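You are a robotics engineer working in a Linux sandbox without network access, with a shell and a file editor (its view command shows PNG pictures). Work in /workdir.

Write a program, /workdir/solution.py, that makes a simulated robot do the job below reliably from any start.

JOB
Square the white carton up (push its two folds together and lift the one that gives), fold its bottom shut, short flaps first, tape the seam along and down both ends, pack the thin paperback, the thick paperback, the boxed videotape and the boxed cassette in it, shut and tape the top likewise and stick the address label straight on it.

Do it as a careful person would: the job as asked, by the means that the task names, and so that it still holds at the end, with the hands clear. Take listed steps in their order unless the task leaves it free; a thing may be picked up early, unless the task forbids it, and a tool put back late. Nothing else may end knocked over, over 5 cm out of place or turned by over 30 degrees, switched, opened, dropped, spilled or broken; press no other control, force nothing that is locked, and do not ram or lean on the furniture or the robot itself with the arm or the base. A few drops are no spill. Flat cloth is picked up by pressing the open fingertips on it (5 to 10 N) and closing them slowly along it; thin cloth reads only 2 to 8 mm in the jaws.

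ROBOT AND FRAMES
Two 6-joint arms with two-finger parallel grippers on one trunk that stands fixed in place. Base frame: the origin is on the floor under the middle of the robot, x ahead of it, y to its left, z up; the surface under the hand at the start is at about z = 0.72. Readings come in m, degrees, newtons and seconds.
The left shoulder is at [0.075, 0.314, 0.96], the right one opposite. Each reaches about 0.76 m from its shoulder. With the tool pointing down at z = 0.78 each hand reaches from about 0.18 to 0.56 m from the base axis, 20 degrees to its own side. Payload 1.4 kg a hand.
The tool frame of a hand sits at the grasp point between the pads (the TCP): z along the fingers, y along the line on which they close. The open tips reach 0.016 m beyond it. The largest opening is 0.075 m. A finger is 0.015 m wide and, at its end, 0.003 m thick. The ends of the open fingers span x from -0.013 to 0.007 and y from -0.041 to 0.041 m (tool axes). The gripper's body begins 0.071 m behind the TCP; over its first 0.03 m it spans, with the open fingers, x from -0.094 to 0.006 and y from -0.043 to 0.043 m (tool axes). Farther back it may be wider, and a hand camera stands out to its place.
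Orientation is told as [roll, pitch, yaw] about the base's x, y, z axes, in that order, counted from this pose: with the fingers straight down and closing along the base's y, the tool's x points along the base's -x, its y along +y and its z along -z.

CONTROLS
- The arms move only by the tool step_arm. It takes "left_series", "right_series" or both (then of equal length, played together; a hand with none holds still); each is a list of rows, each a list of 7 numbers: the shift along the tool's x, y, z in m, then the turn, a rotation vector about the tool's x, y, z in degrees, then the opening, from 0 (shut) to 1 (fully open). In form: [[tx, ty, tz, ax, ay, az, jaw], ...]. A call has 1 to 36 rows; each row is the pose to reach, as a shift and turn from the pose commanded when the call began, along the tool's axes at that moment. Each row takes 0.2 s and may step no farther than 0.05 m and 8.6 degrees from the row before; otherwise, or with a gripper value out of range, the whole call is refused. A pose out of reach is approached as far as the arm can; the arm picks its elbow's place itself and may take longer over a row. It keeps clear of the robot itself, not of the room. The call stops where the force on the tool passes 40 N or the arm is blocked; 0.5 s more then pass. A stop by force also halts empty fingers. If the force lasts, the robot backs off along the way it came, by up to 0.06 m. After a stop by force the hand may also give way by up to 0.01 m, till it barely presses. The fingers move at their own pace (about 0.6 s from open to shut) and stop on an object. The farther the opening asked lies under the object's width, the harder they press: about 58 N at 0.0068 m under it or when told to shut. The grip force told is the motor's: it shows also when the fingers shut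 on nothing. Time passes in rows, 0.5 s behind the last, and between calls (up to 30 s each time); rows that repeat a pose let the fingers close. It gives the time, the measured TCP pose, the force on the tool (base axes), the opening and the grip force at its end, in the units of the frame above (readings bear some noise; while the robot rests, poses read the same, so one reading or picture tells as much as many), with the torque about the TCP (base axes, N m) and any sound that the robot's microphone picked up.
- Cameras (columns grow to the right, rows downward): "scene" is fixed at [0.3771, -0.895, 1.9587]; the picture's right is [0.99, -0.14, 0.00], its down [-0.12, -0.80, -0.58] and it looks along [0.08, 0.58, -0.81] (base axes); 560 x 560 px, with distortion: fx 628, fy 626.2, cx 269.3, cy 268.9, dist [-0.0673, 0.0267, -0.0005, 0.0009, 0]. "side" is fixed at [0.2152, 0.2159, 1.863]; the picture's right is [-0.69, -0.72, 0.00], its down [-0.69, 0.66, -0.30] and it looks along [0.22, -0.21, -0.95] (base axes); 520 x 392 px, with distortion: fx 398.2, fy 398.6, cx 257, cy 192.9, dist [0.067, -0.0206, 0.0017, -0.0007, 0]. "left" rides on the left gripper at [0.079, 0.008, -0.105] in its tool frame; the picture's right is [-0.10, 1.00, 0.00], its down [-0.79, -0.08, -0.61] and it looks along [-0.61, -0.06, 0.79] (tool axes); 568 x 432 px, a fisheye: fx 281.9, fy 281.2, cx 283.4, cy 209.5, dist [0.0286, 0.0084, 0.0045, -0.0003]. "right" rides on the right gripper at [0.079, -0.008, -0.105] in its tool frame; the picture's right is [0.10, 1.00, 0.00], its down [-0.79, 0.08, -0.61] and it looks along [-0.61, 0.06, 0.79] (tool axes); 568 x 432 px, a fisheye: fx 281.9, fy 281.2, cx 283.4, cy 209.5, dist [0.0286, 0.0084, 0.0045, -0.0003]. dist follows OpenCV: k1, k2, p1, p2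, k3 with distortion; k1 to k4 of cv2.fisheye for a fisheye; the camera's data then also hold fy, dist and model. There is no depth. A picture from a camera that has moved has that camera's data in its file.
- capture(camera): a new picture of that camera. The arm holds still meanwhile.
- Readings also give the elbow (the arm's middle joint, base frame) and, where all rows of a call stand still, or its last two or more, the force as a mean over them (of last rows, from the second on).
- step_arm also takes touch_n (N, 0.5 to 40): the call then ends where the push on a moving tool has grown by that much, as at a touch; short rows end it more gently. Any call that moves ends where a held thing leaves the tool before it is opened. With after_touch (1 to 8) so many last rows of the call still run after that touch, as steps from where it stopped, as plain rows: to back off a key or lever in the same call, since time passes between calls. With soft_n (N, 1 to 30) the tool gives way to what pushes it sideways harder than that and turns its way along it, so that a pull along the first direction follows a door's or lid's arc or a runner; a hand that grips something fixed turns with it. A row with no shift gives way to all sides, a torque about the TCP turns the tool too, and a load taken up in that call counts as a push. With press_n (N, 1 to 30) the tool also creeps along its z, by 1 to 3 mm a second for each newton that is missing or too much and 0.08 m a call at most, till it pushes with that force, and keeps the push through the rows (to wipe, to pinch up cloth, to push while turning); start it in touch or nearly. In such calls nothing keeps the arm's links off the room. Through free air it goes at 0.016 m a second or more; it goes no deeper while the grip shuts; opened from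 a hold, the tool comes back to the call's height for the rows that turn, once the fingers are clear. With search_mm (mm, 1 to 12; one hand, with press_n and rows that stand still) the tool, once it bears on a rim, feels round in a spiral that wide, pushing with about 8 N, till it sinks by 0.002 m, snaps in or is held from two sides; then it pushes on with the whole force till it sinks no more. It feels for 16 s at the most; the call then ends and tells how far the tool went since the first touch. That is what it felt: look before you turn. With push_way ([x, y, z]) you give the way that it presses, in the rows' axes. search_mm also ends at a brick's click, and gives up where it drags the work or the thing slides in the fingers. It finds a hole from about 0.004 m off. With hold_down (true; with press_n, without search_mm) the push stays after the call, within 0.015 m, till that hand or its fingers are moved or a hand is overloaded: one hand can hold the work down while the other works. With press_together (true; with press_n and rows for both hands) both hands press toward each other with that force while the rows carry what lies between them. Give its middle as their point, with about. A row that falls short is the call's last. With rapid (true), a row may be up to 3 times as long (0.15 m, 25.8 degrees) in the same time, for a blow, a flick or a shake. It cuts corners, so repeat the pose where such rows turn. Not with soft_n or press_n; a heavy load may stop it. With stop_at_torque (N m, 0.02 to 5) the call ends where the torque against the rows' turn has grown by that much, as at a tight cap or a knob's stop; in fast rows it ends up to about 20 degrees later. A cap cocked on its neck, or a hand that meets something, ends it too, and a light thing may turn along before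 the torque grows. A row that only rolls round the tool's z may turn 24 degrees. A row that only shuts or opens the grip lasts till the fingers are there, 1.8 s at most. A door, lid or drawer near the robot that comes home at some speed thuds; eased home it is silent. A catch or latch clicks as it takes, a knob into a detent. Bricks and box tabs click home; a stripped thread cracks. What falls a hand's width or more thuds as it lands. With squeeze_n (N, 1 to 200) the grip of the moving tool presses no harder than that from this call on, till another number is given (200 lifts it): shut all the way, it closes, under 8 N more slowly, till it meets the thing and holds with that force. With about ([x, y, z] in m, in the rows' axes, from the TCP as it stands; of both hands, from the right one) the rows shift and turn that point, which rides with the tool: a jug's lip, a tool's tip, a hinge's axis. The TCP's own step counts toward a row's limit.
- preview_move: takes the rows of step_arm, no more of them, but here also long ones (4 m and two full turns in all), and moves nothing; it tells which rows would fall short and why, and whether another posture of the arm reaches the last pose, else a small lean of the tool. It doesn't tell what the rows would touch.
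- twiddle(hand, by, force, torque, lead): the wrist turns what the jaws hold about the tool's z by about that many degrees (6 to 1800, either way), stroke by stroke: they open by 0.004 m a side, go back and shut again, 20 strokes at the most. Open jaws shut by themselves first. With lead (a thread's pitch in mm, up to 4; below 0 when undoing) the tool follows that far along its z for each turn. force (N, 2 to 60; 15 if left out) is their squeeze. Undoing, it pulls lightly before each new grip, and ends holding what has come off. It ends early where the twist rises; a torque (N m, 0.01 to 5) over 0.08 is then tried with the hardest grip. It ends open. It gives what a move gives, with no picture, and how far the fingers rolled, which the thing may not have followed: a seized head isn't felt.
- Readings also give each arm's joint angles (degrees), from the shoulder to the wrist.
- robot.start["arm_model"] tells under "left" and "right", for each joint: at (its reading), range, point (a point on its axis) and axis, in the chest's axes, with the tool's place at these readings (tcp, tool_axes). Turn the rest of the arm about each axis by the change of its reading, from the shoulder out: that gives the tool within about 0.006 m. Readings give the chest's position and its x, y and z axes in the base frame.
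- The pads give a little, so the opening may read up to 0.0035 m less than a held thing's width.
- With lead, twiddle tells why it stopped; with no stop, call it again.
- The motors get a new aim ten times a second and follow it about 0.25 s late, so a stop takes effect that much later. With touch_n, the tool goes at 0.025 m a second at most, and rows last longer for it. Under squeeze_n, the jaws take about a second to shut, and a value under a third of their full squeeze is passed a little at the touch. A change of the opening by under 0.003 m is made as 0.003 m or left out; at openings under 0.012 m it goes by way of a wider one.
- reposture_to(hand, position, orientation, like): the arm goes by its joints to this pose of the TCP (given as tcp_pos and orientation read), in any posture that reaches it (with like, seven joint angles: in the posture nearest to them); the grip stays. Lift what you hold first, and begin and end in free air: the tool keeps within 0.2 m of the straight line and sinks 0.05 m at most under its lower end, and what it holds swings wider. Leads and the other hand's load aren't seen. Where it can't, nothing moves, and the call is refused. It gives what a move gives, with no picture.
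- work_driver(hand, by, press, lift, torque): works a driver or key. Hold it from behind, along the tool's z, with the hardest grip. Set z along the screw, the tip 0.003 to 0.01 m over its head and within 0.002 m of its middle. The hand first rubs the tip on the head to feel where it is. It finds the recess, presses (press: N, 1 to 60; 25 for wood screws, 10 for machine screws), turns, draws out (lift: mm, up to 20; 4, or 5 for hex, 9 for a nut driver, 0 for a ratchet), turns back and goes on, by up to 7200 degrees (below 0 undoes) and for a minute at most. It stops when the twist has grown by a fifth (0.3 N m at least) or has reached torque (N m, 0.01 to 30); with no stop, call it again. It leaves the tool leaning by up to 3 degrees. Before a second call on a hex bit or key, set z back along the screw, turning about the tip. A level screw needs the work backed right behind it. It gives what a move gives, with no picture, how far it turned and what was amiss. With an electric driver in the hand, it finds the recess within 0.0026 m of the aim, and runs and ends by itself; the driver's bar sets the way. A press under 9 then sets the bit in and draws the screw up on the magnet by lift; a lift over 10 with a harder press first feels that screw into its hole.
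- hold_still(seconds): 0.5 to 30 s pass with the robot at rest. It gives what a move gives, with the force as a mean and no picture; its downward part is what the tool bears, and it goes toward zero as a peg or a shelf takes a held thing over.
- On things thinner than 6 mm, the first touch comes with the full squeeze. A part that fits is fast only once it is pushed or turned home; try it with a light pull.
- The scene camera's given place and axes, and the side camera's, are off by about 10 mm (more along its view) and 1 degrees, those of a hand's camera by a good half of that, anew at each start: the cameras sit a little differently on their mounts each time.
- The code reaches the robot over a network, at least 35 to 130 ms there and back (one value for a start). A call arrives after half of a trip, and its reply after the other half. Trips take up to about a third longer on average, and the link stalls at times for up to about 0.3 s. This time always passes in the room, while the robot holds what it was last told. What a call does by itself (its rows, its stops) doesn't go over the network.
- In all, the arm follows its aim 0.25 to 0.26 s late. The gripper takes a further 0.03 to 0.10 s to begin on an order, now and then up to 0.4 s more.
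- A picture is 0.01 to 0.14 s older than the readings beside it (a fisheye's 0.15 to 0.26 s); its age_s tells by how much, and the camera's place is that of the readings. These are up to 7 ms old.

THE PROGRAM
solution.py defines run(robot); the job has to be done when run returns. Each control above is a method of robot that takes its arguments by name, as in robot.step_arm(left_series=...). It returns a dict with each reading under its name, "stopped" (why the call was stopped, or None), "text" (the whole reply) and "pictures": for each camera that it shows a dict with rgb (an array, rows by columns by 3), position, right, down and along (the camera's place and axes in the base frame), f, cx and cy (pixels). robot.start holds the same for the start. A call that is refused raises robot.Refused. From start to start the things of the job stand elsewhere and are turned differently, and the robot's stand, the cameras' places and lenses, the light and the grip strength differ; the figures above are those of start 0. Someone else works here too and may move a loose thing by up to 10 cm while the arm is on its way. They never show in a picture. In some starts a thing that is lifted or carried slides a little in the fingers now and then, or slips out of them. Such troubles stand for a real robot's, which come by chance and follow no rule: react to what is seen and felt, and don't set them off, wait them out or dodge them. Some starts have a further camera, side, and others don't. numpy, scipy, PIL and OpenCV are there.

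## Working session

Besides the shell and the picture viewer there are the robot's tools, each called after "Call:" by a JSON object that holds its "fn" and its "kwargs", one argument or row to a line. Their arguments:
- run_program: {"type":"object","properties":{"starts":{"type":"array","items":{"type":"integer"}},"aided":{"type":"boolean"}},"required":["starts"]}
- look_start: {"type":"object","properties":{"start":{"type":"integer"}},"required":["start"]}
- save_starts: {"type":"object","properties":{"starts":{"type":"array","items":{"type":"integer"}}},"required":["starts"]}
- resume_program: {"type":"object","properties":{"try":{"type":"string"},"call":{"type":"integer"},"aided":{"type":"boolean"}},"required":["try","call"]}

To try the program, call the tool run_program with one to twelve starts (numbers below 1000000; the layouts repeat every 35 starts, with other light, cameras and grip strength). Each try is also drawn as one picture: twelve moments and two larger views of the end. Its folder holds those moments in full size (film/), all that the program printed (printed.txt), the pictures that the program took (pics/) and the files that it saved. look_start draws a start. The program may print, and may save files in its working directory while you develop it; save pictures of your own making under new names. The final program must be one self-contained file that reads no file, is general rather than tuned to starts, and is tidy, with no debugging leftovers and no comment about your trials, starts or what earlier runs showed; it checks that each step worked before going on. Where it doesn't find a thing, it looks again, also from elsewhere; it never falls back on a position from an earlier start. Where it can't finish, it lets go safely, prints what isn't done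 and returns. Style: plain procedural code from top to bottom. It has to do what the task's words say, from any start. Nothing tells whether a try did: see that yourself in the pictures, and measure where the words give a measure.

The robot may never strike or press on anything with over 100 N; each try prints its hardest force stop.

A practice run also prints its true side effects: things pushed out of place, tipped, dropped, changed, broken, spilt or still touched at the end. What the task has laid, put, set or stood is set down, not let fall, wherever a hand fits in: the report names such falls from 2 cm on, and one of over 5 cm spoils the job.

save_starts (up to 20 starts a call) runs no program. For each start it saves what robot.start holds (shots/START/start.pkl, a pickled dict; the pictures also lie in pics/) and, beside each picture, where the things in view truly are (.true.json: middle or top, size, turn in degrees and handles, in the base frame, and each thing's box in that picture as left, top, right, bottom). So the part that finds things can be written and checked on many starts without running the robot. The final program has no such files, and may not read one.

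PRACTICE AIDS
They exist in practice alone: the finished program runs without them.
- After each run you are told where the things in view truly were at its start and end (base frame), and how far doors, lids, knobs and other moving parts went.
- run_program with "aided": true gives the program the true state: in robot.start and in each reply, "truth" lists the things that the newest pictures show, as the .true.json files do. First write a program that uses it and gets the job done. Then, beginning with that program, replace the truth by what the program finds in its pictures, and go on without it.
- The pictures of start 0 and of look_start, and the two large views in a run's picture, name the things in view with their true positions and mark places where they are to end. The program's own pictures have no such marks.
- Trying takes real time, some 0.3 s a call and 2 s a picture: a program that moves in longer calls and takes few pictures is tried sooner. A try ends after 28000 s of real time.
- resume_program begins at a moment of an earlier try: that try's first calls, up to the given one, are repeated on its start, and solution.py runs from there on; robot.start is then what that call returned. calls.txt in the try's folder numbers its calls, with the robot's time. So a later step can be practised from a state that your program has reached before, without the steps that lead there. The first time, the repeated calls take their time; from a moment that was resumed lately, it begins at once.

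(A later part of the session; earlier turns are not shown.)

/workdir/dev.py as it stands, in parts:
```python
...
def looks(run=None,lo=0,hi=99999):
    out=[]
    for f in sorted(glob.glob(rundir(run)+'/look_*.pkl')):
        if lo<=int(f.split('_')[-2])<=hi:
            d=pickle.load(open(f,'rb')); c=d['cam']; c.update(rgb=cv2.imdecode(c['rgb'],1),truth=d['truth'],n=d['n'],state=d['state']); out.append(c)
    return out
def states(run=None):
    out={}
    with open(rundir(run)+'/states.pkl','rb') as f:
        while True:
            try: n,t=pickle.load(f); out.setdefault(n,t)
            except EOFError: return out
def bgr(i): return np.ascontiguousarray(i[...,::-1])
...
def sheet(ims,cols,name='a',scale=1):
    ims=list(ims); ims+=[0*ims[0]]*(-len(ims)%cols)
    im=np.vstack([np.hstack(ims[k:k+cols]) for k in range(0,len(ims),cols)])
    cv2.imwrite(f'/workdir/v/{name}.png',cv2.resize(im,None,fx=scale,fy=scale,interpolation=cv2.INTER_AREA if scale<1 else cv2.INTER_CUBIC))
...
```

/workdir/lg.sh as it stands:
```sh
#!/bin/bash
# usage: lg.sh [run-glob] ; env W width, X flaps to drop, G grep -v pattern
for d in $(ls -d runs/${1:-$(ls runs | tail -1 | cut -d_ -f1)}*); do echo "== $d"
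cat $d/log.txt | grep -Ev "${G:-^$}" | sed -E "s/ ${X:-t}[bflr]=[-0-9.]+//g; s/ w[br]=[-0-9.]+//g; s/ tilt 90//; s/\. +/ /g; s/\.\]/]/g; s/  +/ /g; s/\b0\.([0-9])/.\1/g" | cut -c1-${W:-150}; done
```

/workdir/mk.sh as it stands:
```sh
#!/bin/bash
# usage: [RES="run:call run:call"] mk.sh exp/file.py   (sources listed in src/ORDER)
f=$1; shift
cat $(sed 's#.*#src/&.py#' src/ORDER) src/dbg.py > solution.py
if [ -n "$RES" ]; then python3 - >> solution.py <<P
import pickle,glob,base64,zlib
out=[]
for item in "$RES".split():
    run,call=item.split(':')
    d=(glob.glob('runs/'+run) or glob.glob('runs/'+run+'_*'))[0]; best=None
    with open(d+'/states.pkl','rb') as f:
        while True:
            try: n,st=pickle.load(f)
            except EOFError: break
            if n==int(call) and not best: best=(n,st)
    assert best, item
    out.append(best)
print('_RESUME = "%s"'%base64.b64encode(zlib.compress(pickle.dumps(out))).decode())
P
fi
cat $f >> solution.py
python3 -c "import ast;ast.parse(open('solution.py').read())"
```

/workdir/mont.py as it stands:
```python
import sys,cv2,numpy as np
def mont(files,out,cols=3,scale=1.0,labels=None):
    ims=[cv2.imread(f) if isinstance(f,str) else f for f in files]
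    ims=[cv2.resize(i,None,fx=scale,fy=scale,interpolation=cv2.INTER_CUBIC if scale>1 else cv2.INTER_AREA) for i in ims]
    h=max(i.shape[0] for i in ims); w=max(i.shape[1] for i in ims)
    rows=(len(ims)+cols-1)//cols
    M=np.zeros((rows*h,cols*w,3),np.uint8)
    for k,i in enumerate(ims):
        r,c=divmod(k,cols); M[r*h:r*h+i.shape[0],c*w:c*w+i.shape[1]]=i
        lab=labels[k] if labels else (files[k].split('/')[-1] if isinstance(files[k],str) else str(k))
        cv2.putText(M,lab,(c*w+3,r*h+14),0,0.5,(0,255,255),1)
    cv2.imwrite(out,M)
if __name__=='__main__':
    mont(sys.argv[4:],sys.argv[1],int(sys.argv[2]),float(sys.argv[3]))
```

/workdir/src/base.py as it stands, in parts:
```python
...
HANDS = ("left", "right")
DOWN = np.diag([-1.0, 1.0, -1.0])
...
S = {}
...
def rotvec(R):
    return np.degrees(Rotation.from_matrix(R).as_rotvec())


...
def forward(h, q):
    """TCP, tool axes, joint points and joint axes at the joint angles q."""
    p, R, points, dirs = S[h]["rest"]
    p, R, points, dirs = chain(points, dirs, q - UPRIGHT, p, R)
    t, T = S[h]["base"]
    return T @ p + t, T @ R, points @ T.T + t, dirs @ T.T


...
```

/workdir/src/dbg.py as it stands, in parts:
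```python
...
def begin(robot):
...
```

```bash
cd /workdir && cat > /tmp/a.py <<'E'
exec(open('/workdir/dev.py').read())
for run in ('087_start6','087_start4','087_start0'):
    st=states(run)
    print(run)
    for n in sorted(st):
        if n in (29,63,66,87,107,122,162,191,219,222,226,227,228,229):
            s=st[n]
            print(n,*[ (h[0],np.round(s[h]['lag'],1),np.round(1000*(s[h]['p']-s[h]['aim'][0]))) for h in HANDS])
st=states('087_start6')
print(st[228]['last']['text'][:900])
print(st[229]['last']['text'][:900])
E
python3 /tmp/a.py; sed -n 215,232p runs/087_start6/calls.txt; cat runs/087_start6/printed.txt | tail -20 | cut -c1-600
```

```text
087_start6
29 ('l', array([-0.1, -0.1, -0.1,  0.2, -0.5,  0.7]), array([ 0.,  1., -2.])) ('r', array([ 0. ,  0.1, -0.5,  0.6,  0.7, -0.5]), array([ 0.,  2., -3.]))
63 ('l', array([-0.2, -0. ,  0.2,  0.4, -0.6, -0.6]), array([ 2., -0.,  2.])) ('r', array([-0.2, -0.1, -0. ,  0.9, -0.9, -0.9]), array([4., 0., 1.]))
66 ('l', array([-0.1,  0.2, -0.3, -0.2, -0.4,  0.5]), array([-3.,  1.,  0.])) ('r', array([-0.1,  0.3, -0.3, -0.9, -0.6,  0.8]), array([-4., -3.,  0.]))
87 ('l', array([ 1.4, -0.7,  3.6, -3.8,  2.1, -0. ]), array([ 3.,  1., 20.])) ('r', array([-0.6, -0.3, -0. , -0.4, -0.8, -1.7]), array([-3.,  1., -2.]))
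107 ('l', array([ 1.8, -0.7,  3.6, -3.7,  2.4,  0.9]), array([ 4.,  2., 20.])) ('r', array([-0.5, -0.2, -0.2,  0.1, -0.7, -1.3]), array([-2.,  1., -3.]))
122 ('l', array([ 1.8, -0.6,  3.5, -3.7,  2.4,  0.9]), array([ 3.,  2., 20.])) ('r', array([ 0.1,  0. ,  0.1,  1. , -0.8, -0.9]), array([6., 1., 2.]))
162 ('l', array([ 0.8,  2.4,  2.7, -3.2, -0.1, -1.9]), array([ 8.,  3., 33.])) ('r', array([-0.7, -0.1, -0.1, -0. , -0.8, -1.1]), array([-2.,  2., -2.]))
191 ('l', array([ 0.7,  1.4,  2.2, -1.3,  0.1, -2.4]), array([10.,  1., 26.])) ('r', array([-0.5, -0.1, -0. , -0.2,  0.1, -0.2]), array([-2.,  3., -1.]))
219 ('l', array([ 0.6,  3.1,  2.6,  8.4,  0.9, -0.1]), array([ 46., -24.,  73.])) ('r', array([-0.4, -0.3,  0.1, -0.2,  0. , -0.4]), array([-2.,  2., -1.]))
222 ('l', array([0.7, 3. , 2.9, 8.1, 0.9, 0.1]), array([ 48., -24.,  74.])) ('r', array([-0.5,  0.4, -0.5, -0. ,  0.4, -0.1]), array([-4.,  4.,  0.]))
226 ('l', array([0.7, 3. , 2.9, 8.1, 0.9, 0.1]), array([ 48., -24.,  74.])) ('r', array([-0.3, -0.1, -0.4,  0.1,  0.2, -1.3]), array([-4.,  3., -2.]))
227 ('l', array([0.7, 3. , 2.9, 8.1, 0.9, 0.1]), array([ 48., -24.,  74.])) ('r', array([-0.3, -0.1, -0.4,  0.1,  0.2, -1.3]), array([-4.,  3., -2.]))
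228 ('l', array([0., 0., 0., 0., 0., 0.]), array([0., 0., 0.])) ('r', array([0., 0., 0., 0., 0., 0.]), array([0., 0., 0.]))
229 ('l', array([0., 0., 0., 0., 0., 0.]), array([0., 0., 0.])) ('r', array([0., 0., 0., 0., 0., 0.]), array([0., 0., 0.]))
087_start4
29 ('l', array([ 0. , -0.4,  0.7, -0. , -0.7,  0.6]), array([3., 4., 0.])) ('r', array([ 0.1, -0. , -0.3,  0.4,  0.7, -0.6]), array([ 1.,  2., -4.]))
63 ('l', array([ 0.8,  4.9,  2.4, -9. ,  1.2, -1.8]), array([ 4., -5., 18.])) ('r', array([ 0.3,  0.6, -0.9,  1.3, -0.1, -0.6]), array([ 1., -2., -2.]))
66 ('l', array([-0.3,  0.3,  0.2,  1.2, -0.7,  1.6]), array([ 2., -4., 11.])) ('r', array([ 0.3,  0.6, -0.9,  1.3, -0.2, -0.6]), array([ 1., -2., -2.]))
87 ('l', array([ 0.1, -0.1,  0.3, -0.8, -0.5, -0.3]), array([-1.,  3.,  1.])) ('r', array([ 0.5,  0.8, -0.7,  1.4, -1.4, -0.6]), array([ 6., -6., -0.]))
107 ('l', array([ 0.1,  0.2, -0. , -1.6,  0.8,  1.1]), array([-6.,  4., -2.])) ('r', array([ 0.7,  0.8, -0.7,  1.5, -0.7,  0.1]), array([ 6., -9.,  6.]))
122 ('l', array([ 0.1, -0.6,  0.7,  1. , -0.4, -0.7]), array([ 7., -3.,  5.])) ('r', array([ 0.5,  0.4,  0. ,  0.6,  0.3, -0.2]), array([ 5., -2.,  5.]))
162 ('l', array([-0.1,  0.1, -0.3,  0.9,  0.4, -0.7]), array([ 1., -3., -0.])) ('r', array([ 0.3,  0.7, -1.2,  1.1,  0.2, -0.3]), array([-2., -2., -4.]))
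191 ('l', array([ 0.2,  1. ,  1.3, 14.2,  1. , -0.2]), array([ 45., -39.,  64.])) ('r', array([ 0.3, -0.4, -0.5,  0.8,  0.5,  0.1]), array([-2.,  1., -4.]))
219 ('l', array([ 0. ,  1.3,  1. , 15. ,  1. , -0.4]), array([ 44., -40.,  67.])) ('r', array([ 0.5, -0.1, -0.4,  1.1, -0.4, -1.5]), array([ 7., -4., 21.]))
222 ('l', array([ 0. ,  1.3,  1. , 15. ,  1. , -0.4]), array([ 44., -40.,  67.])) ('r', array([ 0.8,  0.2, -0.7,  1.7,  0.1,  0. ]), array([ 8., -5., 23.]))
226 ('l', array([ 0.2,  1.1,  0.6,  3. ,  9.3, -3.1]), array([ -4., -17.,  40.])) ('r', array([ 0.7,  0.2, -0.7,  1.6, -0.1, -0.1]), array([ 8., -5., 23.]))
227 ('l', array([ 0.2,  1.1,  0.6,  3. ,  9.3, -3.1]), array([ -4., -17.,  40.])) ('r', array([ 0.7,  0.2, -0.7,  1.6, -0.1, -0.1]), array([ 8., -5., 23.]))
228 ('l', array([ 0.2,  1.1,  0.6,  3. ,  9.3, -3.1]), array([ -4., -17.,  40.])) ('r', array([ 0.7,  0.2, -0.7,  1.6, -0.1, -0.1]), array([ 8., -5., 23.]))
229 ('l', array([ 0.2,  1.1,  0.6,  3.1,  9.3, -3.1]), array([ -3., -17.,  40.])) ('r', array([ 0.4, -0.1, -0.3,  1.5, -0.3, -0.8]), array([ 8., -0., 25.]))
087_start0
29 ('l', array([-0.1, -0. , -0.2, -0.1, -0.6,  0.7]), array([-2.,  1., -2.])) ('r', array([ 0.1, -0.5,  0. ,  0.4,  0.8, -0.6]), array([ 2.,  4., -4.]))
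63 ('l', array([-0.1, -0.2, -0. ,  0.7, -0.5, -0.8]), array([ 3., -0., -1.])) ('r', array([-0.2, -0. , -0.2,  1.1, -0.8, -0.8]), array([ 4.,  0., -0.]))
66 ('l', array([-0.1,  0.7, -1. ,  0.9, -0.6,  0.4]), array([-0.,  1.,  1.])) ('r', array([ 0. ,  0. ,  0.1, -1.8, -0.7,  1.4]), array([-6., -3., -2.]))
87 ('l', array([ 0.6, -1.2,  3.3, -3.5,  1.3, -0.7]), array([ 2., -2., 15.])) ('r', array([-0.1,  0.5, -0.8,  1.2, -0.7, -1.7]), array([ 0., -0., -2.]))
107 ('l', array([ 0.5,  0.3, -0.4, -0.1, -0.1, -0.3]), array([-2.,  4., -2.])) ('r', array([-0.1,  0.6, -0.7,  1. , -0.8, -0.9]), array([ 1., -1., -1.]))
122 ('l', array([ 0.5,  0.3, -0.6,  0. , -0.1, -0.3]), array([-2.,  4., -4.])) ('r', array([ 0.4, -0.5,  0.9, -0.4,  0.3, -0.6]), array([ 4., -1.,  1.]))
162 ('l', array([ 0.1,  0.5,  0.1, -0.4, -0.1, -1.1]), array([ 1., -0.,  2.])) ('r', array([-0.3,  0.4, -1.1,  1. , -1.2, -0.6]), array([-1., -2., -6.]))
191 ('l', array([-0.1,  0.4, -0.1,  1.9, -0.9,  3.1]), array([ 4., -1.,  4.])) ('r', array([-0.1,  0.4, -0.6,  0.4, -0.5, -0.6]), array([-1., -1., -2.]))
219 ('l', array([ 0.2,  1.3,  0.9, 13.9,  0.8,  0. ]), array([ 42., -37.,  62.])) ('r', array([-0.2,  0.5, -0.7,  0.5, -0.4, -0.8]), array([-2., -0., -2.]))
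222 ('l', array([ 0.2,  1.3,  0.9, 14. ,  0.8,  0. ]), array([ 43., -37.,  62.])) ('r', array([ 0.3,  1.1, -0.7,  0.4,  0.5, -0.4]), array([-2.,  0.,  3.]))
226 ('l', array([ 0.2,  1.3,  0.9, 14. ,  0.8,  0. ]), array([ 43., -37.,  62.])) ('r', array([ 0.1,  0.9, -0.7,  0.6,  0.4, -0.4]), array([-1.,  1.,  3.]))
227 ('l', array([ 0.2,  1.3,  0.9, 14. ,  0.8,  0. ]), array([ 43., -37.,  62.])) ('r', array([ 0.1,  0.7, -0.5,  0.4,  0.4, -0.5]), array([-0.,  1.,  2.]))
228 ('l', array([ 0.2,  1.3,  0.9, 14. ,  0.8,  0. ]), array([ 43., -37.,  62.])) ('r', array([ 0.3,  0.6, -0.4,  0.4,  0.4, -0.4]), array([ 0., -1.,  2.]))
229 ('l', array([ 0.2,  1.3,  0.9, 14. ,  0.8,  0. ]), array([ 43., -37.,  62.])) ('r', array([ 0.3,  0.6, -0.3,  0.4,  0.4, -0.4]), array([ 1., -1.,  3.]))
time: 384.3
left_tcp_pos: [0.4024, 0.0704, 0.9406]
left_orientation: [1.4, -58.5, -47.8]
left_wrist_force: [-3.9, 3.3, 4.9]
left_wrist_torque: [0.14, -0.03, 0.08]
left_width: 0.0444
left_grasp_force: 0.3
left_joint angles: [29.1, -1.6, 0.0, 133.6, -9.3, 75.4, -10.0]
left_elbow: [0.0711, 0.2939, 1.2243]
right_tcp_pos: [0.3442, -0.3001, 0.8171]
right_orientation: [0.8, 1.7, 25.3]
right_wrist_force: [0.8, 2.6, 14.6]
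right_wrist_torque: [-0.3, -0.3, 0.09]
right_width: 0.0557
right_grasp_force: 0.1
right_joint angles: [3.3, 23.7, 0.0, 115.3, 42.8, 89.9, -22.1]
right_elbow: [0.1859, -0.293, 1.2021]
right joints allow a turn about the tool's z of: [150.0, -100.0]
chest position: [-0.0001, 0.0002, 0.96]
chest axes: [[1.0, 0.0, 0.0002], [0.0, 1.0, -0.0002], [-0.0002, 0.0002, 1.0]]
stops so far: 1, the hardest at 49 N
stopped in row 6 (right hand): the force on the tool passed its limit at 49 N (t
time: 385.5
left_tcp_pos: [0.4078, 0.0693, 0.9461]
left_orientation: [3.3, -60.1, -49.2]
left_wrist_force: [-0.8, 1.4, 1.4]
left_wrist_torque: [0.03, 0.05, 0.06]
left_width: 0.0442
left_grasp_force: 0.6
left_joint angles: [29.0, -1.7, 0.0, 133.6, -11.0, 75.9, -10.2]
left_elbow: [0.0711, 0.2939, 1.2243]
right_tcp_pos: [0.344, -0.3001, 0.8169]
right_orientation: [0.3, 2.5, 25.3]
right_wrist_force: [1.7, 4.2, 17.0]
right_wrist_torque: [-0.33, -0.36, 0.08]
right_width: 0.0557
right_grasp_force: 0.0
right_joint angles: [3.6, 24.3, 0.0, 114.8, 43.4, 90.6, -21.7]
right_elbow: [0.1878, -0.2918, 1.2011]
right joints allow a turn about the tool's z of: [150.0, -100.0]
chest position: [-0.0001, 0.0002, 0.96]
chest axes: [[1.0, 0.0, 0.0002], [0.0, 1.0, -0.0003], [-0.0002, 0.0003, 1.0]]
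stops so far: 2, the hardest at 54 N
stopped in row 2 (right hand): the force on the tool passed its limit at 54 N 
215 372.4 s step_arm
216 375.8 s step_arm
217 375.9 s capture
218 376.0 s capture
219 376.0 s capture
220 379.7 s step_arm
221 379.7 s capture
222 379.8 s capture
223 379.9 s capture
224 381.9 s step_arm
225 381.9 s capture
226 382.0 s capture
227 382.1 s capture
228 384.3 s step_arm
229 385.5 s step_arm
230 386.7 s step_arm
231 387.8 s step_arm
232 388.9 s step_arm
Traceback (most recent call last):
  File "solution.py", line 2179, in run
    stage()
    ~~~~~^^
  File "solution.py", line 1512, in fetch_gun
    shift_gun(S["parking"])
    ~~~~~~~~~^^^^^^^^^^^^^^
  File "solution.py", line 1500, in shift_gun
    take_gun(PLAIN_GRIP)
    ~~~~~~~~^^^^^^^^^^^^
  File "solution.py", line 1488, in take_gun
    raise Trouble("the tape gun is not gripped")
<run_path>.Trouble: the tape gun is not gripped
```

```bash
cd /workdir && rm -f v/a.png && cat > /tmp/a.py <<'E'
exec(open('/workdir/dev.py').read())
L=looks('087_start6',219,228)
print([(c['n'],c['name']) for c in L])
ims=[cv2.resize(bgr(c['rgb']),(568,432)) for c in L if c['name']=='right' or (c['name']=='side' and c['n']>225)]
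sheet(ims[:4],2)
for n,t in L[-1]['truth'].items():
    if 'gun' in n or 'label' in n or 'feed' in n or 'board' in n: print(n,t)
for n,t in looks('087_start6',28,29)[-1]['truth'].items():
    if 'gun' in n or 'label' in n or 'feed' in n or 'board' in n: print(n,t)
E
python3 /tmp/a.py
```

```text
[(219, 'right'), (221, 'scene'), (222, 'side'), (223, 'right'), (225, 'scene'), (226, 'side'), (227, 'right')]
address label {'name': 'address label', 'centre': [0.381, -0.376, 0.803], 'size': [0.076, 0.114, 0.0], 'yaw': -79.0, 'tilt': 0, 'foot_top_z': [0.802, 0.804], 'fresh': True}
label feeder {'name': 'label feeder', 'centre': [0.407, -0.371, 0.765], 'size': [0.12, 0.118, 0.075], 'yaw': -79.0, 'tilt': 0, 'foot_top_z': [0.728, 0.803], 'fresh': True}
blue tape gun {'name': 'blue tape gun', 'centre': [0.411, -0.254, 0.757], 'size': [0.307, 0.125, 0.058], 'yaw': 24.0, 'tilt': 0, 'foot_top_z': [0.728, 0.786], 'handles': [[0.332, -0.307, 0.757]], 'fresh': True}
taping board {'name': 'taping board', 'centre': [0.431, -0.296, 0.724], 'size': [0.27, 0.34, 0.008], 'yaw': -79.0, 'tilt': 0, 'foot_top_z': [0.72, 0.728], 'fresh': True}
address label {'name': 'address label', 'centre': [0.381, -0.376, 0.803], 'size': [0.076, 0.114, 0.0], 'yaw': -79.0, 'tilt': 0, 'foot_top_z': [0.802, 0.804], 'fresh': True}
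label feeder {'name': 'label feeder', 'centre': [0.407, -0.371, 0.765], 'size': [0.12, 0.118, 0.075], 'yaw': -79.0, 'tilt': 0, 'foot_top_z': [0.728, 0.803], 'fresh': False}
blue tape gun {'name': 'blue tape gun', 'centre': [0.415, -0.224, 0.757], 'size': [0.307, 0.125, 0.058], 'yaw': 13.0, 'tilt': 0, 'foot_top_z': [0.728, 0.786], 'handles': [[0.328, -0.263, 0.757]], 'fresh': False}
taping board {'name': 'taping board', 'centre': [0.431, -0.296, 0.724], 'size': [0.27, 0.34, 0.008], 'yaw': -79.0, 'tilt': 0, 'foot_top_z': [0.72, 0.728], 'fresh': False}
```

View /workdir/v/a.png

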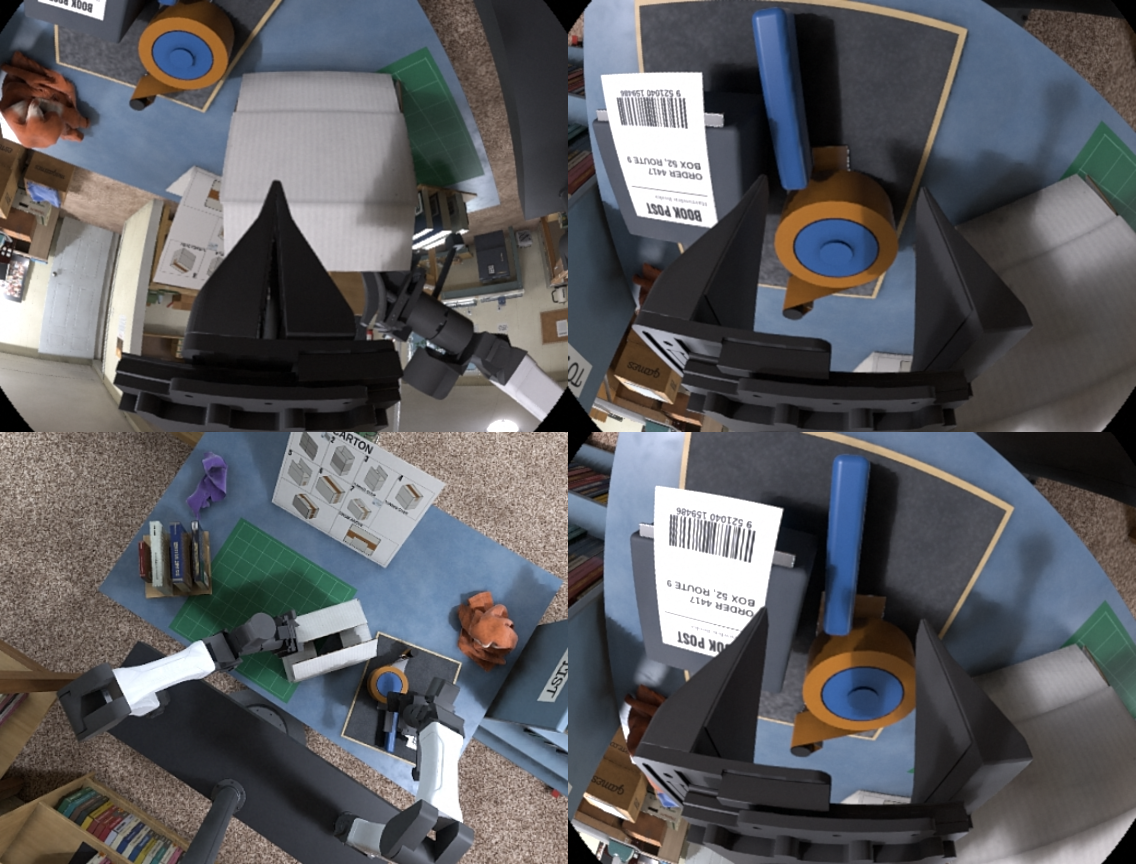

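```bash
cd /workdir && diff old/src_ctx11/square.py src/square.py; sed -n '/def crease_long/,$p' old/src_ctx11/fold.py; sed -n '/def fold_long/,$p' old/src_ctx11/fold.py | head -60; cat /tmp/sq.py
```

```text
172c172
<             c = fit_carton(pictures(*HANDS), lying(centre, yaw, 88), shear=15)
---
>             c = best_fit(pictures(*HANDS), [lying(centre, yaw, 88)], shear=15)
174c174
<             if c["seen"] > 0.7 and abs(c["shear"] - 90) < 20:
---
>             if c["seen"] > 0.6 and abs(c["shear"] - 90) < 20:
def crease_long_flaps():
    """Bends both long flaps over the short ones till they stay aslant."""
    for k in (3, 1):
        angle = S["carton"]["flaps"][0, k]
        go(left=[long_pinch(k, angle, 0.5, 0.165), long_pinch(k, angle, 0.5)], rest=1)
        go(left=long_pinch(k, angle), rest=2, squeeze_n=200)
        go(left=[long_pinch(k, a) for a in (10, 20, 30, 40, 54) if a > angle])
        if k == 3:
            go(right=[plug(0), plug(0.03, 0.5, 0, 0.024), plug(0.1, 0, 0, 0.048)])
            aside("right")
        go(left=[long_pinch(k, a) for a in (62, 70, 76)])
        if k == 1:
            watch("right", flaps=(88, 74, 88, 40))
            drag_to(work_spot(S["carton"], (0.44, -0.015, 138)), lambda: long_pinch(1, 76))
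        note(S["robot"].hold_still(seconds=15))
        snap(); check("76")
        go(left=[long_pinch(k, a) for a in (66, 55, 44)] + [long_pinch(k, 44, 0.4)] * 2 + [long_pinch(k, 44, 0.4, 0.17)])
        watch("right", flaps=(88, 43 * (k == 1), 88, 43)); check("creased")


def hold_shut():
    go(left=[on_both(44, 0 * EZ, 0.055, 0.15), on_both(44, 0 * EZ, 0.055), on_both(44, 0 * EZ, 0.015)])
    go(left=[on_both(angle, -force * EZ) for angle, force in ((44, 0), (55, 4), (66, 9), (78, 14), (90, 18))], step=0.012)
    watch("right", flaps=(90, 88, 90, 88)); check("held", ["left"])


def on_both(angle, force, above=0.0, d=0.05):
    """The left hand with a fingertip on each long flap."""
    jaw = min(1.0, (0.0768 - 0.053 * sind(angle)) / 0.04)
    return leaning("left", finger(rim_at(d, 0, 0.053 * cosd(angle) + 0.003 + above), tilted(0, 60, 0), jaw), force)
exec(open('dev.py').read())
def sq(run,lo,hi):
  st=states(run)
  c=st[lo]['carton']; R=rot(EZ,heading(c['R'][:,0])); at=c['at']*vec(1,1,0)+TABLE*EZ
  for n in range(lo,hi):
    if n in st:
        S.update(st[n]); l=S['last']; out=f"{n} {l['time']} {(l['stopped'] or '')[:18]}"
        for h,side in zip(HANDS,(-1,1)):
            m=S[h]; out+=f" |{h[0]} in {np.round(1000*(finger_now(h,side)-at)@R)} out {np.round(1000*(finger_now(h,-side)-at)@R)} e {np.round(1000*(m['p']-m['aim'][0])@R)} F{np.round(m['force']@R)}"
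        print(out.replace('. ',' ').replace('.]',']').replace('   ',' ').replace('  ',' '))
for a in sys.argv[1:]:
    r,lo,hi=a.split(':'); print(r); sq(r,int(lo),int(hi))
```

```bash
cd /workdir && python3 /tmp/sq.py 087_start0:60:90 087_start2:44:66 087_start6:66:85 085_start1:46:66 085_start2:46:70 2>&1 | cut -c1-200 | head -90
```

```text
087_start0
60 105.4 |l in [-172 -217 265] out [-177 -215 265] e [-1 3 -1] F[2 3 1] |r in [193 -90 265] out [195 -86 266] e [-1 3 -0] F[-1 1 2]
61 105.4 |l in [-172 -217 265] out [-177 -215 265] e [-1 3 -1] F[2 3 1] |r in [193 -90 265] out [195 -86 266] e [-1 3 -0] F[-1 1 2]
62 105.4 |l in [-172 -217 265] out [-177 -215 265] e [-1 3 -1] F[2 3 1] |r in [193 -90 265] out [195 -86 266] e [-1 3 -0] F[-1 1 2]
63 105.4 |l in [-172 -217 265] out [-177 -215 265] e [-1 3 -1] F[2 3 1] |r in [193 -90 265] out [195 -86 266] e [-1 3 -0] F[-1 1 2]
64 110.7 |l in [-185 -30 54] out [-195 -30 51] e [-1 -1 1] F[ 2 -9 0] |r in [195 -92 264] out [198 -89 264] e [ 1 1 -1] F[-2 2 2]
65 113.5 |l in [-185 -30 54] out [-195 -30 51] e [-1 -1 1] F[ 1 -7 0] |r in [207 -34 56] out [225 -34 48] e [ 5 -5 -2] F[-1 -1 2]
66 113.5 |l in [-185 -30 54] out [-195 -30 51] e [-1 -1 1] F[ 1 -7 0] |r in [207 -34 56] out [225 -34 48] e [ 5 -5 -2] F[-1 -1 2]
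67 113.5 |l in [-185 -30 54] out [-195 -30 51] e [-1 -1 1] F[ 1 -7 0] |r in [207 -34 56] out [225 -34 48] e [ 5 -5 -2] F[-1 -1 2]
68 113.5 |l in [-185 -30 54] out [-195 -30 51] e [-1 -1 1] F[ 1 -7 0] |r in [207 -34 56] out [225 -34 48] e [ 5 -5 -2] F[-1 -1 2]
69 113.5 |l in [-185 -30 54] out [-195 -30 51] e [-1 -1 1] F[ 1 -7 0] |r in [207 -34 56] out [225 -34 48] e [ 5 -5 -2] F[-1 -1 2]
70 115.9 |l in [-185 -32 1] out [-195 -31 -3] e [ 4 -2 9] F[-1 1 9] |r in [205 -28 14] out [223 -28 6] e [ 3 1 -0] F[ 0 -1 3]
71 117.8 stopped in row 7 ( |l in [-185 -31 2] out [-195 -31 -1] e [ 5 -2 11] F[ 0 -1 2] |r in [204 -31 11] out [222 -31 3] e [0 0 0] F[ 3 -2 5]
72 119.6 |l in [-164 -33 4] out [-173 -33 1] e [-11 -0 4] F[-7 9 -1] |r in [205 -32 10] out [222 -32 2] e [ 1 -1 -1] F[4 0 6]
73 120.6 |l in [-164 -31 5] out [-173 -31 2] e [-33 3 -3] F[-12 6 -2] |r in [207 -32 9] out [224 -32 2] e [19 0 -9] F[12 0 14]
74 123.6 |l in [-136 -34 9] out [-144 -34 5] e [-37 -1 -9] F[-12 9 -4] |r in [201 -26 102] out [218 -26 94] e [ 19 7 -12] F[9 0 1]
75 125.8 |l in [ -9 -37 24] out [-17 -37 18] e [-8 -4 2] F[-2 3 -2] |r in [182 -35 158] out [199 -35 149] e [ 3 0 -2] F[ 2 -2 -2]
76 127.1 |l in [-21 -28 19] out [-29 -28 13] e [ 5 3 17] F[ 1 -8 2] |r in [186 -37 155] out [204 -37 146] e [-6 3 6] F[-1 2 6]
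77 129.5 |l in [-80 -17 224] out [-90 -17 220] e [ 5 12 11] F[ 1 1 -2] |r in [186 -37 155] out [204 -37 146] e [-6 3 6] F[0 0 6]
78 132.2 |l in [-81 -16 225] out [-91 -16 221] e [ 4 13 13] F[ 1 -0 -2] |r in [ 81 -35 111] out [100 -35 106] e [-2 4 15] F[10 -3 24]
79 142.8 |l in [-82 -21 225] out [-92 -21 221] e [ 3 8 12] F[ 1 10 2] |r in [ 80 -34 111] out [ 99 -34 107] e [-3 4 15] F[ 8 -2 25]
80 145.5 |l in [-82 -21 225] out [-92 -21 221] e [ 3 8 12] F[ 0 8 -0] |r in [197 -33 152] out [216 -33 148] e [ 0 -2 -1] F[-0 4 -1]
81 146.7 |l in [-82 -21 225] out [-92 -21 221] e [ 3 8 12] F[-0 8 1] |r in [216 -27 210] out [235 -27 206] e [-0 3 -2] F[-1 -0 -3]
82 150.7 |l in [-166 -221 281] out [-176 -218 281] e [ 2 0 15] F[0 2 3] |r in [218 -31 210] out [237 -32 206] e [ 1 -1 -3] F[-0 -0 -2]
83 153.1 |l in [-167 -219 281] out [-177 -215 281] e [ 1 2 15] F[-1 3 2] |r in [191 -99 263] out [201 -83 263] e [ 0 1 -2] F[-0 0 -1]
84 153.1 |l in [-167 -219 281] out [-177 -215 281] e [ 1 2 15] F[-1 3 2] |r in [191 -99 263] out [201 -83 263] e [ 0 1 -2] F[-0 0 -1]
85 153.1 |l in [-167 -219 281] out [-177 -215 281] e [ 1 2 15] F[-1 3 2] |r in [191 -99 263] out [201 -83 263] e [ 0 1 -2] F[-0 0 -1]
86 153.1 |l in [-167 -219 281] out [-177 -215 281] e [ 1 2 15] F[-1 3 2] |r in [191 -99 263] out [201 -83 263] e [ 0 1 -2] F[-0 0 -1]
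87 153.1 |l in [-167 -219 281] out [-177 -215 281] e [ 1 2 15] F[-1 3 2] |r in [191 -99 263] out [201 -83 263] e [ 0 1 -2] F[-0 0 -1]
88 154.3 |l in [-167 -219 281] out [-177 -215 281] e [ 1 2 15] F[1 2 2] |r in [192 -99 263] out [202 -83 263] e [ 1 0 -3] F[ 0 0 -3]
89 155.1 |l in [-167 -219 281] out [-177 -215 281] e [ 1 2 15] F[-0 3 1] |r in [192 -99 263] out [202 -83 263] e [ 1 0 -3] F[ 0 1 -2]
087_start2
44 78.2 |l in [-170 -82 264] out [-173 -79 264] e [ 1 1 -2] F[ 1 -1 -2] |r in [217 -79 268] out [220 -77 268] e [-0 7 2] F[-2 1 1]
45 78.2 |l in [-170 -82 264] out [-173 -79 264] e [ 1 1 -2] F[ 1 -1 -2] |r in [217 -79 268] out [220 -77 268] e [-0 7 2] F[-2 1 1]
46 78.2 |l in [-170 -82 264] out [-173 -79 264] e [ 1 1 -2] F[ 1 -1 -2] |r in [217 -79 268] out [220 -77 268] e [-0 7 2] F[-2 1 1]
47 83.0 |l in [-206 69 51] out [-215 73 48] e [ 0 -1 -2] F[-1 -7 0] |r in [219 -82 267] out [222 -79 267] e [1 5 1] F[-2 1 1]
48 86.2 |l in [-206 69 51] out [-215 73 48] e [ 0 -1 -2] F[ 0 -6 2] |r in [159 -65 55] out [176 -71 47] e [ 1 -6 -3] F[1 1 2]
49 86.2 |l in [-206 69 51] out [-215 73 48] e [ 0 -1 -2] F[ 0 -6 2] |r in [159 -65 55] out [176 -71 47] e [ 1 -6 -3] F[1 1 2]
50 86.2 |l in [-206 69 51] out [-215 73 48] e [ 0 -1 -2] F[ 0 -6 2] |r in [159 -65 55] out [176 -71 47] e [ 1 -6 -3] F[1 1 2]
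51 86.2 |l in [-206 69 51] out [-215 73 48] e [ 0 -1 -2] F[ 0 -6 2] |r in [159 -65 55] out [176 -71 47] e [ 1 -6 -3] F[1 1 2]
52 86.2 |l in [-206 69 51] out [-215 73 48] e [ 0 -1 -2] F[ 0 -6 2] |r in [159 -65 55] out [176 -71 47] e [ 1 -6 -3] F[1 1 2]
53 88.6 |l in [-208 70 -1] out [-217 74 -4] e [ 3 -2 7] F[-0 -3 8] |r in [160 -59 15] out [177 -65 7] e [ 2 -0 1] F[ 1 -1 3]
54 91.3 stopped in row 11 |l in [-207 70 1] out [-216 73 -3] e [ 4 -2 8] F[ 0 -1 1] |r in [159 -62 7] out [176 -68 -1] e [0 0 0] F[ 2 -2 4]
55 93.0 |l in [-188 59 2] out [-197 62 -1] e [-11 3 3] F[-6 8 -2] |r in [160 -62 7] out [176 -68 -1] e [ 0 -0 -0] F[ 2 -2 3]
56 94.2 |l in [-188 60 2] out [-196 64 -1] e [-30 14 -5] F[-10 10 -3] |r in [161 -62 6] out [177 -67 -1] e [ 19 -9 -11] F[11 -4 8]
57 97.3 |l in [-160 53 6] out [-168 56 2] e [-32 17 -10] F[-10 8 -3] |r in [151 -50 108] out [168 -55 99] e [16 1 -7] F[ 9 -2 2]
58 99.5 |l in [-43 9 21] out [-50 12 15] e [-7 4 2] F[-1 4 -3] |r in [138 -56 156] out [154 -62 147] e [ 4 -1 -3] F[ 3 -1 -0]
59 100.7 |l in [-51 11 12] out [-59 14 6] e [ 6 -3 11] F[-1 -2 -0] |r in [141 -60 152] out [158 -66 144] e [-8 6 7] F[ 0 -1 6]
60 103.1 |l in [-108 47 224] out [-117 51 220] e [ 5 12 13] F[-1 -7 -2] |r in [141 -60 153] out [158 -65 144] e [-8 7 7] F[ 1 -1 6]
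61 105.7 |l in [-110 42 225] out [-120 45 221] e [ 3 7 14] F[-2 -8 -1] |r in [ 37 -20 109] out [ 55 -26 104] e [-7 7 16] F[ 8 -4 24]
62 116.2 |l in [-110 42 226] out [-120 45 222] e [ 3 7 15] F[ 0 -4 -1] |r in [ 36 -19 109] out [ 54 -26 104] e [-9 8 17] F[ 7 -3 25]
63 119.0 |l in [-110 42 226] out [-120 45 222] e [ 3 7 15] F[ 0 -4 0] |r in [153 -60 148] out [171 -66 144] e [ 1 -1 -1] F[-3 3 0]
64 120.2 |l in [-110 42 226] out [-120 45 222] e [ 3 7 15] F[-0 -3 0] |r in [169 -59 208] out [187 -65 203] e [-2 7 -2] F[-0 -2 -3]
65 123.4 |l in [-167 -85 279] out [-175 -78 279] e [ 1 1 14] F[-0 2 2] |r in [171 -64 206] out [189 -71 202] e [-0 2 -3] F[-2 -1 -2]
087_start6
66 114.6 |l in [-194 -3 54] out [-204 -3 50] e [-1 -3 0] F[-1 -6 1] |r in [196 -4 58] out [213 -4 50] e [ 2 -4 0] F[ 0 -6 1]
67 114.6 |l in [-194 -3 54] out [-204 -3 50] e [-1 -3 0] F[-1 -6 1] |r in [196 -4 58] out [213 -4 50] e [ 2 -4 0] F[ 0 -6 1]
68 114.6 |l in [-194 -3 54] out [-204 -3 50] e [-1 -3 0] F[-1 -6 1] |r in [196 -4 58] out [213 -4 50] e [ 2 -4 0] F[ 0 -6 1]
69 114.6 |l in [-194 -3 54] out [-204 -3 50] e [-1 -3 0] F[-1 -6 1] |r in [196 -4 58] out [213 -4 50] e [ 2 -4 0] F[ 0 -6 1]
70 117.1 |l in [-194 -2 3] out [-204 -2 -1] e [ 4 -2 10] F[-1 -4 13] |r in [195 -1 17] out [213 -1 8] e [ 2 -1 2] F[ 1 -0 2]
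71 120.0 stopped in row 12 |l in [-193 -2 5] out [-203 -2 1] e [ 5 -2 12] F[-1 -1 4] |r in [193 -1 9] out [211 -1 1] e [0 0 0] F[0 2 1]
72 121.7 |l in [-172 -4 8] out [-182 -4 5] e [-7 -2 4] F[-5 6 -4] |r in [194 -0 10] out [212 0 2] e [1 1 1] F[ 1 -1 3]
73 122.7 |l in [-174 -8 8] out [-183 -8 5] e [-28 -4 -4] F[-11 6 -4] |r in [195 0 10] out [212 1 2] e [25 9 -3] F[11 6 6]
74 125.7 |l in [-149 -5 14] out [-158 -5 10] e [-37 -2 -6] F[-11 3 -2] |r in [190 3 97] out [208 3 89] e [ 28 12 -12] F[10 0 1]
75 127.9 |l in [-20 -4 33] out [-28 -4 27] e [-7 -2 8] F[-3 -6 1] |r in [164 -4 157] out [181 -4 148] e [3 5 2] F[ 2 -9 0]
76 129.1 |l in [-29 -2 25] out [-38 -2 18] e [ 7 -0 19] F[-1 -6 3] |r in [167 -5 153] out [185 -5 144] e [-9 7 12] F[ 0 -1 7]
77 131.4 |l in [-92 12 230] out [-102 12 226] e [ 4 13 14] F[-1 -5 -2] |r in [167 -5 153] out [185 -5 144] e [-9 7 12] F[ 1 -1 6]
78 134.0 |l in [-94 6 232] out [-104 6 228] e [ 2 7 16] F[ 0 -5 -2] |r in [ 72 -4 115] out [ 90 -3 111] e [ 3 10 29] F[ 8 -2 25]
79 144.6 |l in [-94 6 231] out [-104 6 227] e [ 2 7 16] F[ 1 -3 -1] |r in [ 71 -4 114] out [ 90 -3 109] e [ 2 10 27] F[ 8 -2 24]
80 147.6 |l in [-94 6 231] out [-104 6 227] e [ 2 7 16] F[ 0 -3 0] |r in [183 4 155] out [202 3 151] e [-2 5 4] F[-2 7 6]
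81 148.8 |l in [-94 6 231] out [-104 6 227] e [ 2 7 16] F[ 0 -1 0] |r in [204 3 208] out [223 3 204] e [-2 3 -3] F[-1 5 1]
82 151.7 |l in [ -97 -176 287] out [-104 -168 286] e [ 1 1 21] F[0 2 1] |r in [205 2 208] out [224 1 204] e [-0 2 -4] F[-0 0 -2]
83 155.6 |l in [ -98 -174 286] out [-105 -166 286] e [-0 3 20] F[1 2 1] |r in [ 272 -254 263] out [ 289 -245 263] e [-2 -3 -2] F[-1 2 2]
84 155.6 |l in [ -98 -174 286] out [-105 -166 286] e [-0 3 20] F[1 2 1] |r in [ 272 -254 263] out [ 289 -245 263] e [-2 -3 -2] F[-1 2 2]
085_start1
46 81.6 |l in [-165 -179 266] out [-169 -177 266] e [-0 3 1] F[1 3 1] |r in [206 -71 268] out [209 -68 268] e [-2 4 2] F[-3 3 1]
47 87.0 |l in [-195 -1 54] out [-205 -1 51] e [-2 -1 1] F[ 1 -8 1] |r in [207 -73 266] out [210 -69 266] e [-1 3 0] F[-1 1 0]
48 90.0 |l in [-193 -0 54] out [-203 -0 51] e [-0 -0 1] F[ 1 -8 1] |r in [196 -2 58] out [214 -2 50] e [ 3 -2 0] F[-0 0 3]
49 90.0 |l in [-193 -0 54] out [-203 -0 51] e [-0 -0 1] F[ 1 -8 1] |r in [196 -2 58] out [214 -2 50] e [ 3 -2 0] F[-0 0 3]
50 90.0 |l in [-193 -0 54] out [-203 -0 51] e [-0 -0 1] F[ 1 -8 1] |r in [196 -2 58] out [214 -2 50] e [ 3 -2 0] F[-0 0 3]
51 90.0 |l in [-193 -0 54] out [-203 -0 51] e [-0 -0 1] F[ 1 -8 1] |r in [196 -2 58] out [214 -2 50] e [ 3 -2 0] F[-0 0 3]
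52 90.0 |l in [-193 -0 54] out [-203 -0 51] e [-0 -0 1] F[ 1 -8 1] |r in [196 -2 58] out [214 -2 50] e [ 3 -2 0] F[-0 0 3]
53 92.9 |l in [-194 -1 3] out [-204 -1 -1] e [ 1 -1 2] F[0 1 1] |r in [195 -6 9] out [213 -6 1] e [-2 -2 4] F[ 4 -2 17]
54 94.6 |l in [-176 -8 -0] out [-186 -8 -4] e [-7 -1 -3] F[-3 8 -0] |r in [195 -6 9] out [213 -6 1] e [-2 -2 4] F[ 5 -2 17]
55 95.6 |l in [-174 -10 -1] out [-183 -10 -4] e [-32 -2 -11] F[-12 7 0] |r in [198 -6 8] out [215 -6 1] e [19 1 -8] F[11 3 6]
56 98.7 |l in [-145 -7 1] out [-154 -7 -2] e [-37 1 -17] F[-10 3 -2] |r in [190 -0 101] out [207 -0 93] e [ 18 7 -11] F[9 0 1]
57 100.9 |l in [-22 -9 15] out [-30 -9 9] e [-13 -2 -8] F[-3 -5 0] |r in [173 -10 156] out [190 -10 147] e [ 3 -0 -2] F[ 4 -2 -2]
58 102.4 |l in [-30 -6 7] out [-39 -6 1] e [ 4 -0 4] F[ 1 -8 2] |r in [177 -11 154] out [195 -11 145] e [-7 5 7] F[-1 2 7]
59 104.8 |l in [-90 -2 211] out [-100 -2 207] e [ 4 2 -2] F[-0 4 -0] |r in [177 -11 154] out [195 -11 145] e [-7 5 7] F[-0 -0 6]
60 107.5 |l in [-91 -3 212] out [-101 -3 208] e [ 3 1 -1] F[-0 5 -1] |r in [ 73 -12 107] out [ 92 -12 103] e [-2 2 14] F[10 -3 25]
```

```bash
cd /workdir && W=260 ./lg.sh 087_start5 | head -40; grep -l "would meet" runs/*/log.txt | head; cat > /tmp/a.py <<'E'
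exec(open('/workdir/dev.py').read())
st=states('087_start5')
for n in sorted(st):
    t=st[n]['last']['text']
    if 'reach' in t or 'meet' in t:
        S.update(st[n]); print(n, [l for l in t.split('\n') if 'reach' in l or 'meet' in l]); 
        for h in HANDS: print(h, np.round(S[h]['q']), S[h]['p'], np.round(rotvec(S[h]['R']@DOWN.T)))
        if n>70: break
E
python3 /tmp/a.py | cut -c1-700 | head -40
```

```text
== runs/087_start5
 find flat carton [ .41 -.003] -98.0 .25
 find board [ .404 -.342] .0 .15
 find gun [ .311 -.292] 3.5 .12
 find label [ .341 -.411] .2 .48
 find rack [.421 .375] 133.0 .45
#### mark found call 29 t 40.3
 room -.0202 [ .41 -.003 .72 ] -98.0
 slid to [.3771 .0273 .72 ] -112.448
 find flat carton [.381 .027] -111.9 .17
 room .0142 [.3811 .0273 .72 ] -111.948
#### mark placed call 46 t 81.7
 T 40 t=101.8: C[.415, .097, .722] yaw -112.0 tilt 0; bf=.1 bl=0 br=0 wl=2
 span .2894
 find flat carton [.374 .029] -112.2 .15
 room .0095 [.3741 .0293 .72 ] -112.198
#### mark placed call 67 t 112.2
 T 40 t=132.2: C[.415, .097, .722] yaw -112.0 tilt 0; bf=.1 bl=0 br=0 wl=2
 span .29
 find flat carton [.376 .029] -112.2 .15
 room .0109 [.3761 .0293 .72 ] -112.198
#### mark placed call 88 t 142.7
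 T 40 t=163.0: C[.415, .097, .722] yaw -112.0 tilt 0; bf=.1 bl=0 br=0 wl=2
 span .2894
 find flat carton [.375 .029] -112.4 .14
 room .0113 [.3751 .0293 .72 ] -112.448
#### mark placed call 109 t 173.3
 T 40 t=193.7: C[.415, .097, .722] yaw -112.0 tilt 0; bf=.1 bl=0 br=0 wl=2
 span .2892
 find flat carton [.376 .029] -112.4 .14
53 ["right hand out of reach, approached as far as the arm can: row 1 (row 1: the arm would meet the robot's body; short by 0.009 m and 0.0 degrees)"]
left [  6.  56.  72.  58.  71. -17.] [0.458  0.2163 0.7753] [-19.   4. -22.]
right [ 18.   9. 154. -10.  82.  45.] [ 0.2979 -0.1644  0.7863] [ 22. -20. -25.]
54 ["right hand out of reach, approached as far as the arm can: row 5 (row 5: the arm would meet the robot's body; short by 0.003 m and 0.0 degrees)"]
left [  6.  56.  72.  58.  71. -17.] [0.4584 0.2163 0.7752] [-19.   4. -22.]
right [ 18.   9. 154. -11.  82.  45.] [ 0.2983 -0.1648  0.7857] [ 22. -20. -25.]
55 ["right hand out of reach, approached as far as the arm can: row 4 (row 4: the arm would meet the robot's body; short by 0.003 m and 0.0 degrees)"]
left [  6.  56.  72.  58.  71. -17.] [0.458  0.2163 0.7743] [-19.   4. -22.]
right [ 18.   9. 154. -11.  82.  45.] [ 0.2976 -0.165   0.7854] [ 22. -20. -25.]
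56 ["right hand out of reach, approached as far as the arm can: row 4 (row 4: the arm would meet the robot's body; short by 0.004 m and 0.0 degrees)"]
left [  6.  56.  72.  58.  71. -17.] [0.458  0.2163 0.7743] [-19.   4. -22.]
right [ 18.   9. 154. -11.  82.  45.] [ 0.2976 -0.165   0.7854] [ 22. -20. -25.]
61 ["right hand out of reach, approached as far as the arm can: row 1 (row 1: the arm would meet the robot's body; short by 0.019 m and 0.0 degrees)"]
left [  7.  57.  74.  55.  70. -15.] [0.452  0.2048 0.7619] [-21.   4. -21.]
right [ 18.   9. 155. -12.  82.  47.] [ 0.3026 -0.1623  0.7886] [ 23. -21. -26.]
74 ["right hand out of reach, approached as far as the arm can: row 1 (row 1: the arm would meet the robot's body; short by 0.012 m and 0.0 degrees)"]
left [  6.  54.  76.  56.  72. -18.] [0.4512 0.218  0.7748] [-19.   3. -23.]
right [ 20.   6. 155.  -8.  83.  45.] [ 0.29   -0.1644  0.7898] [ 20. -20. -23.]
```

```bash
cd /workdir && cat > exp/p1.py <<'E'


def run(robot):
    robot = begin(robot)
    dice = np.random.default_rng(0)
    out = []
    h = "right"
    p0, R0 = forward(h, S[h]["sent"])[:2]
    while len(out) < 450:
        q = dice.uniform((-30, -20, 125, -60, 50, -110), (80, 40, 168, 60, 130, 110))
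        p, R = forward(h, q)[:2]
        if not 0.73 < p[2] < 1.0 or p[0] < 0.2 or R[2, 2] > -0.3:
            continue
        r = robot._r.preview_move(right_series=[np.r_[R0.T @ (p - p0), rotvec(R0.T @ R), 0.3].tolist()])
        out.append((q, r["text"]))
    _pickle.dump(out, open("preview.pkl", "wb"))
E
./mk.sh exp/p1.py
```

```text
(no output)
```

Call:
{"fn": "run_program", "kwargs": {
  "starts": [9]
}}

```text
start 9: the program ran to its end; ended at 30 s after 450 calls; force stops 0; side effects: none; picture: runs/088_start9/film.png
truly, at the start (base frame, m): white carton middle [0.495, 0.045, 0.722], turned -90.0 degrees; thin paperback middle [0.639, 0.417, 0.782], turned -132.0 degrees; white carton inside top [0.437, 0.045, 0.798], turned -90.0 degrees; thick paperback middle [0.601, 0.375, 0.783], turned -132.0 degrees; boxed videotape middle [0.561, 0.331, 0.78], turned -132.0 degrees; boxed cassette middle [0.525, 0.292, 0.763], turned -132.0 degrees; address label middle [0.445, -0.448, 0.803], turned -90.0 degrees; white carton back bottom flap middle [0.393, -0.105, 0.731], turned to 0.0 degrees (shut 90.0, open 0.0); white carton front bottom flap middle [0.393, 0.045, 0.722], turned to 0.0 degrees (shut 90.0, open 0.0); white carton left bottom flap middle [0.397, 0.08, 0.728], turned to 0.0 degrees (shut 90.0, open 0.0); white carton back wall middle [0.494, -0.105, 0.731], turned to 178.0 degrees (shut 90.0, open 0.0); white carton left wall middle [0.495, 0.08, 0.728], turned to 2.0 degrees (shut 90.0, open 0.0); white carton back top flap middle [0.596, -0.105, 0.731], turned to 0.0 degrees (shut 90.0, open 0.0); white carton front top flap middle [0.596, 0.045, 0.722], turned to 0.0 degrees (shut 90.0, open 0.0); white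 carton left top flap middle [0.592, 0.08, 0.728], turned to 0.0 degrees (shut 90.0, open 0.0); blue tape gun middle [0.508, -0.306, 0.757], turned 2.0 degrees
truly, at the end (base frame, m): white carton middle [0.495, 0.045, 0.722], turned -90.0 degrees; thin paperback middle [0.639, 0.417, 0.782], turned -132.0 degrees; white carton inside top [0.437, 0.045, 0.798], turned -90.0 degrees; thick paperback middle [0.601, 0.375, 0.783], turned -132.0 degrees; boxed videotape middle [0.561, 0.331, 0.78], turned -132.0 degrees; boxed cassette middle [0.525, 0.292, 0.763], turned -132.0 degrees; address label middle [0.445, -0.448, 0.803], turned -90.0 degrees; white carton back bottom flap middle [0.393, -0.105, 0.731], turned to 0.0 degrees (shut 90.0, open 0.0); white carton front bottom flap middle [0.393, 0.045, 0.722], turned to 0.0 degrees (shut 90.0, open 0.0); white carton left bottom flap middle [0.397, 0.08, 0.728], turned to 0.0 degrees (shut 90.0, open 0.0); white carton back wall middle [0.494, -0.105, 0.731], turned to 178.0 degrees (shut 90.0, open 0.0); white carton left wall middle [0.495, 0.08, 0.728], turned to 2.0 degrees (shut 90.0, open 0.0); white carton back top flap middle [0.596, -0.105, 0.731], turned to 0.0 degrees (shut 90.0, open 0.0); white carton front top flap middle [0.596, 0.045, 0.722], turned to 0.0 degrees (shut 90.0, open 0.0); white carton left top flap middle [0.592, 0.08, 0.728], turned to 0.0 degrees (shut 90.0, open 0.0); blue tape gun middle [0.508, -0.306, 0.757], turned 2.0 degrees
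truly, parts that move: white carton back bottom flap turns from 90 (shut) to 0 (open) degrees: 0 at the start, 0 to 0 on the way, 0 at the end; white carton front bottom flap turns from 90 (shut) to 0 (open) degrees: 0 at the start, 0 to 0 on the way, 0 at the end; white carton left bottom flap turns from 90 (shut) to 0 (open) degrees: 0 at the start, 0 to 0 on the way, 0 at the end; white carton back wall turns from 90 (shut) to 0 (open) degrees: 178 at the start, 178 to 178 on the way, 178 at the end; white carton left wall turns from 90 (shut) to 0 (open) degrees: 2 at the start, 2 to 2 on the way, 2 at the end; white carton back top flap turns from 90 (shut) to 0 (open) degrees: 0 at the start, 0 to 0 on the way, 0 at the end; white carton front top flap turns from 90 (shut) to 0 (open) degrees: 0 at the start, 0 to 0 on the way, 0 at the end; white carton left top flap turns from 90 (shut) to 0 (open) degrees: 0 at the start, 0 to 0 on the way, 0 at the end
```

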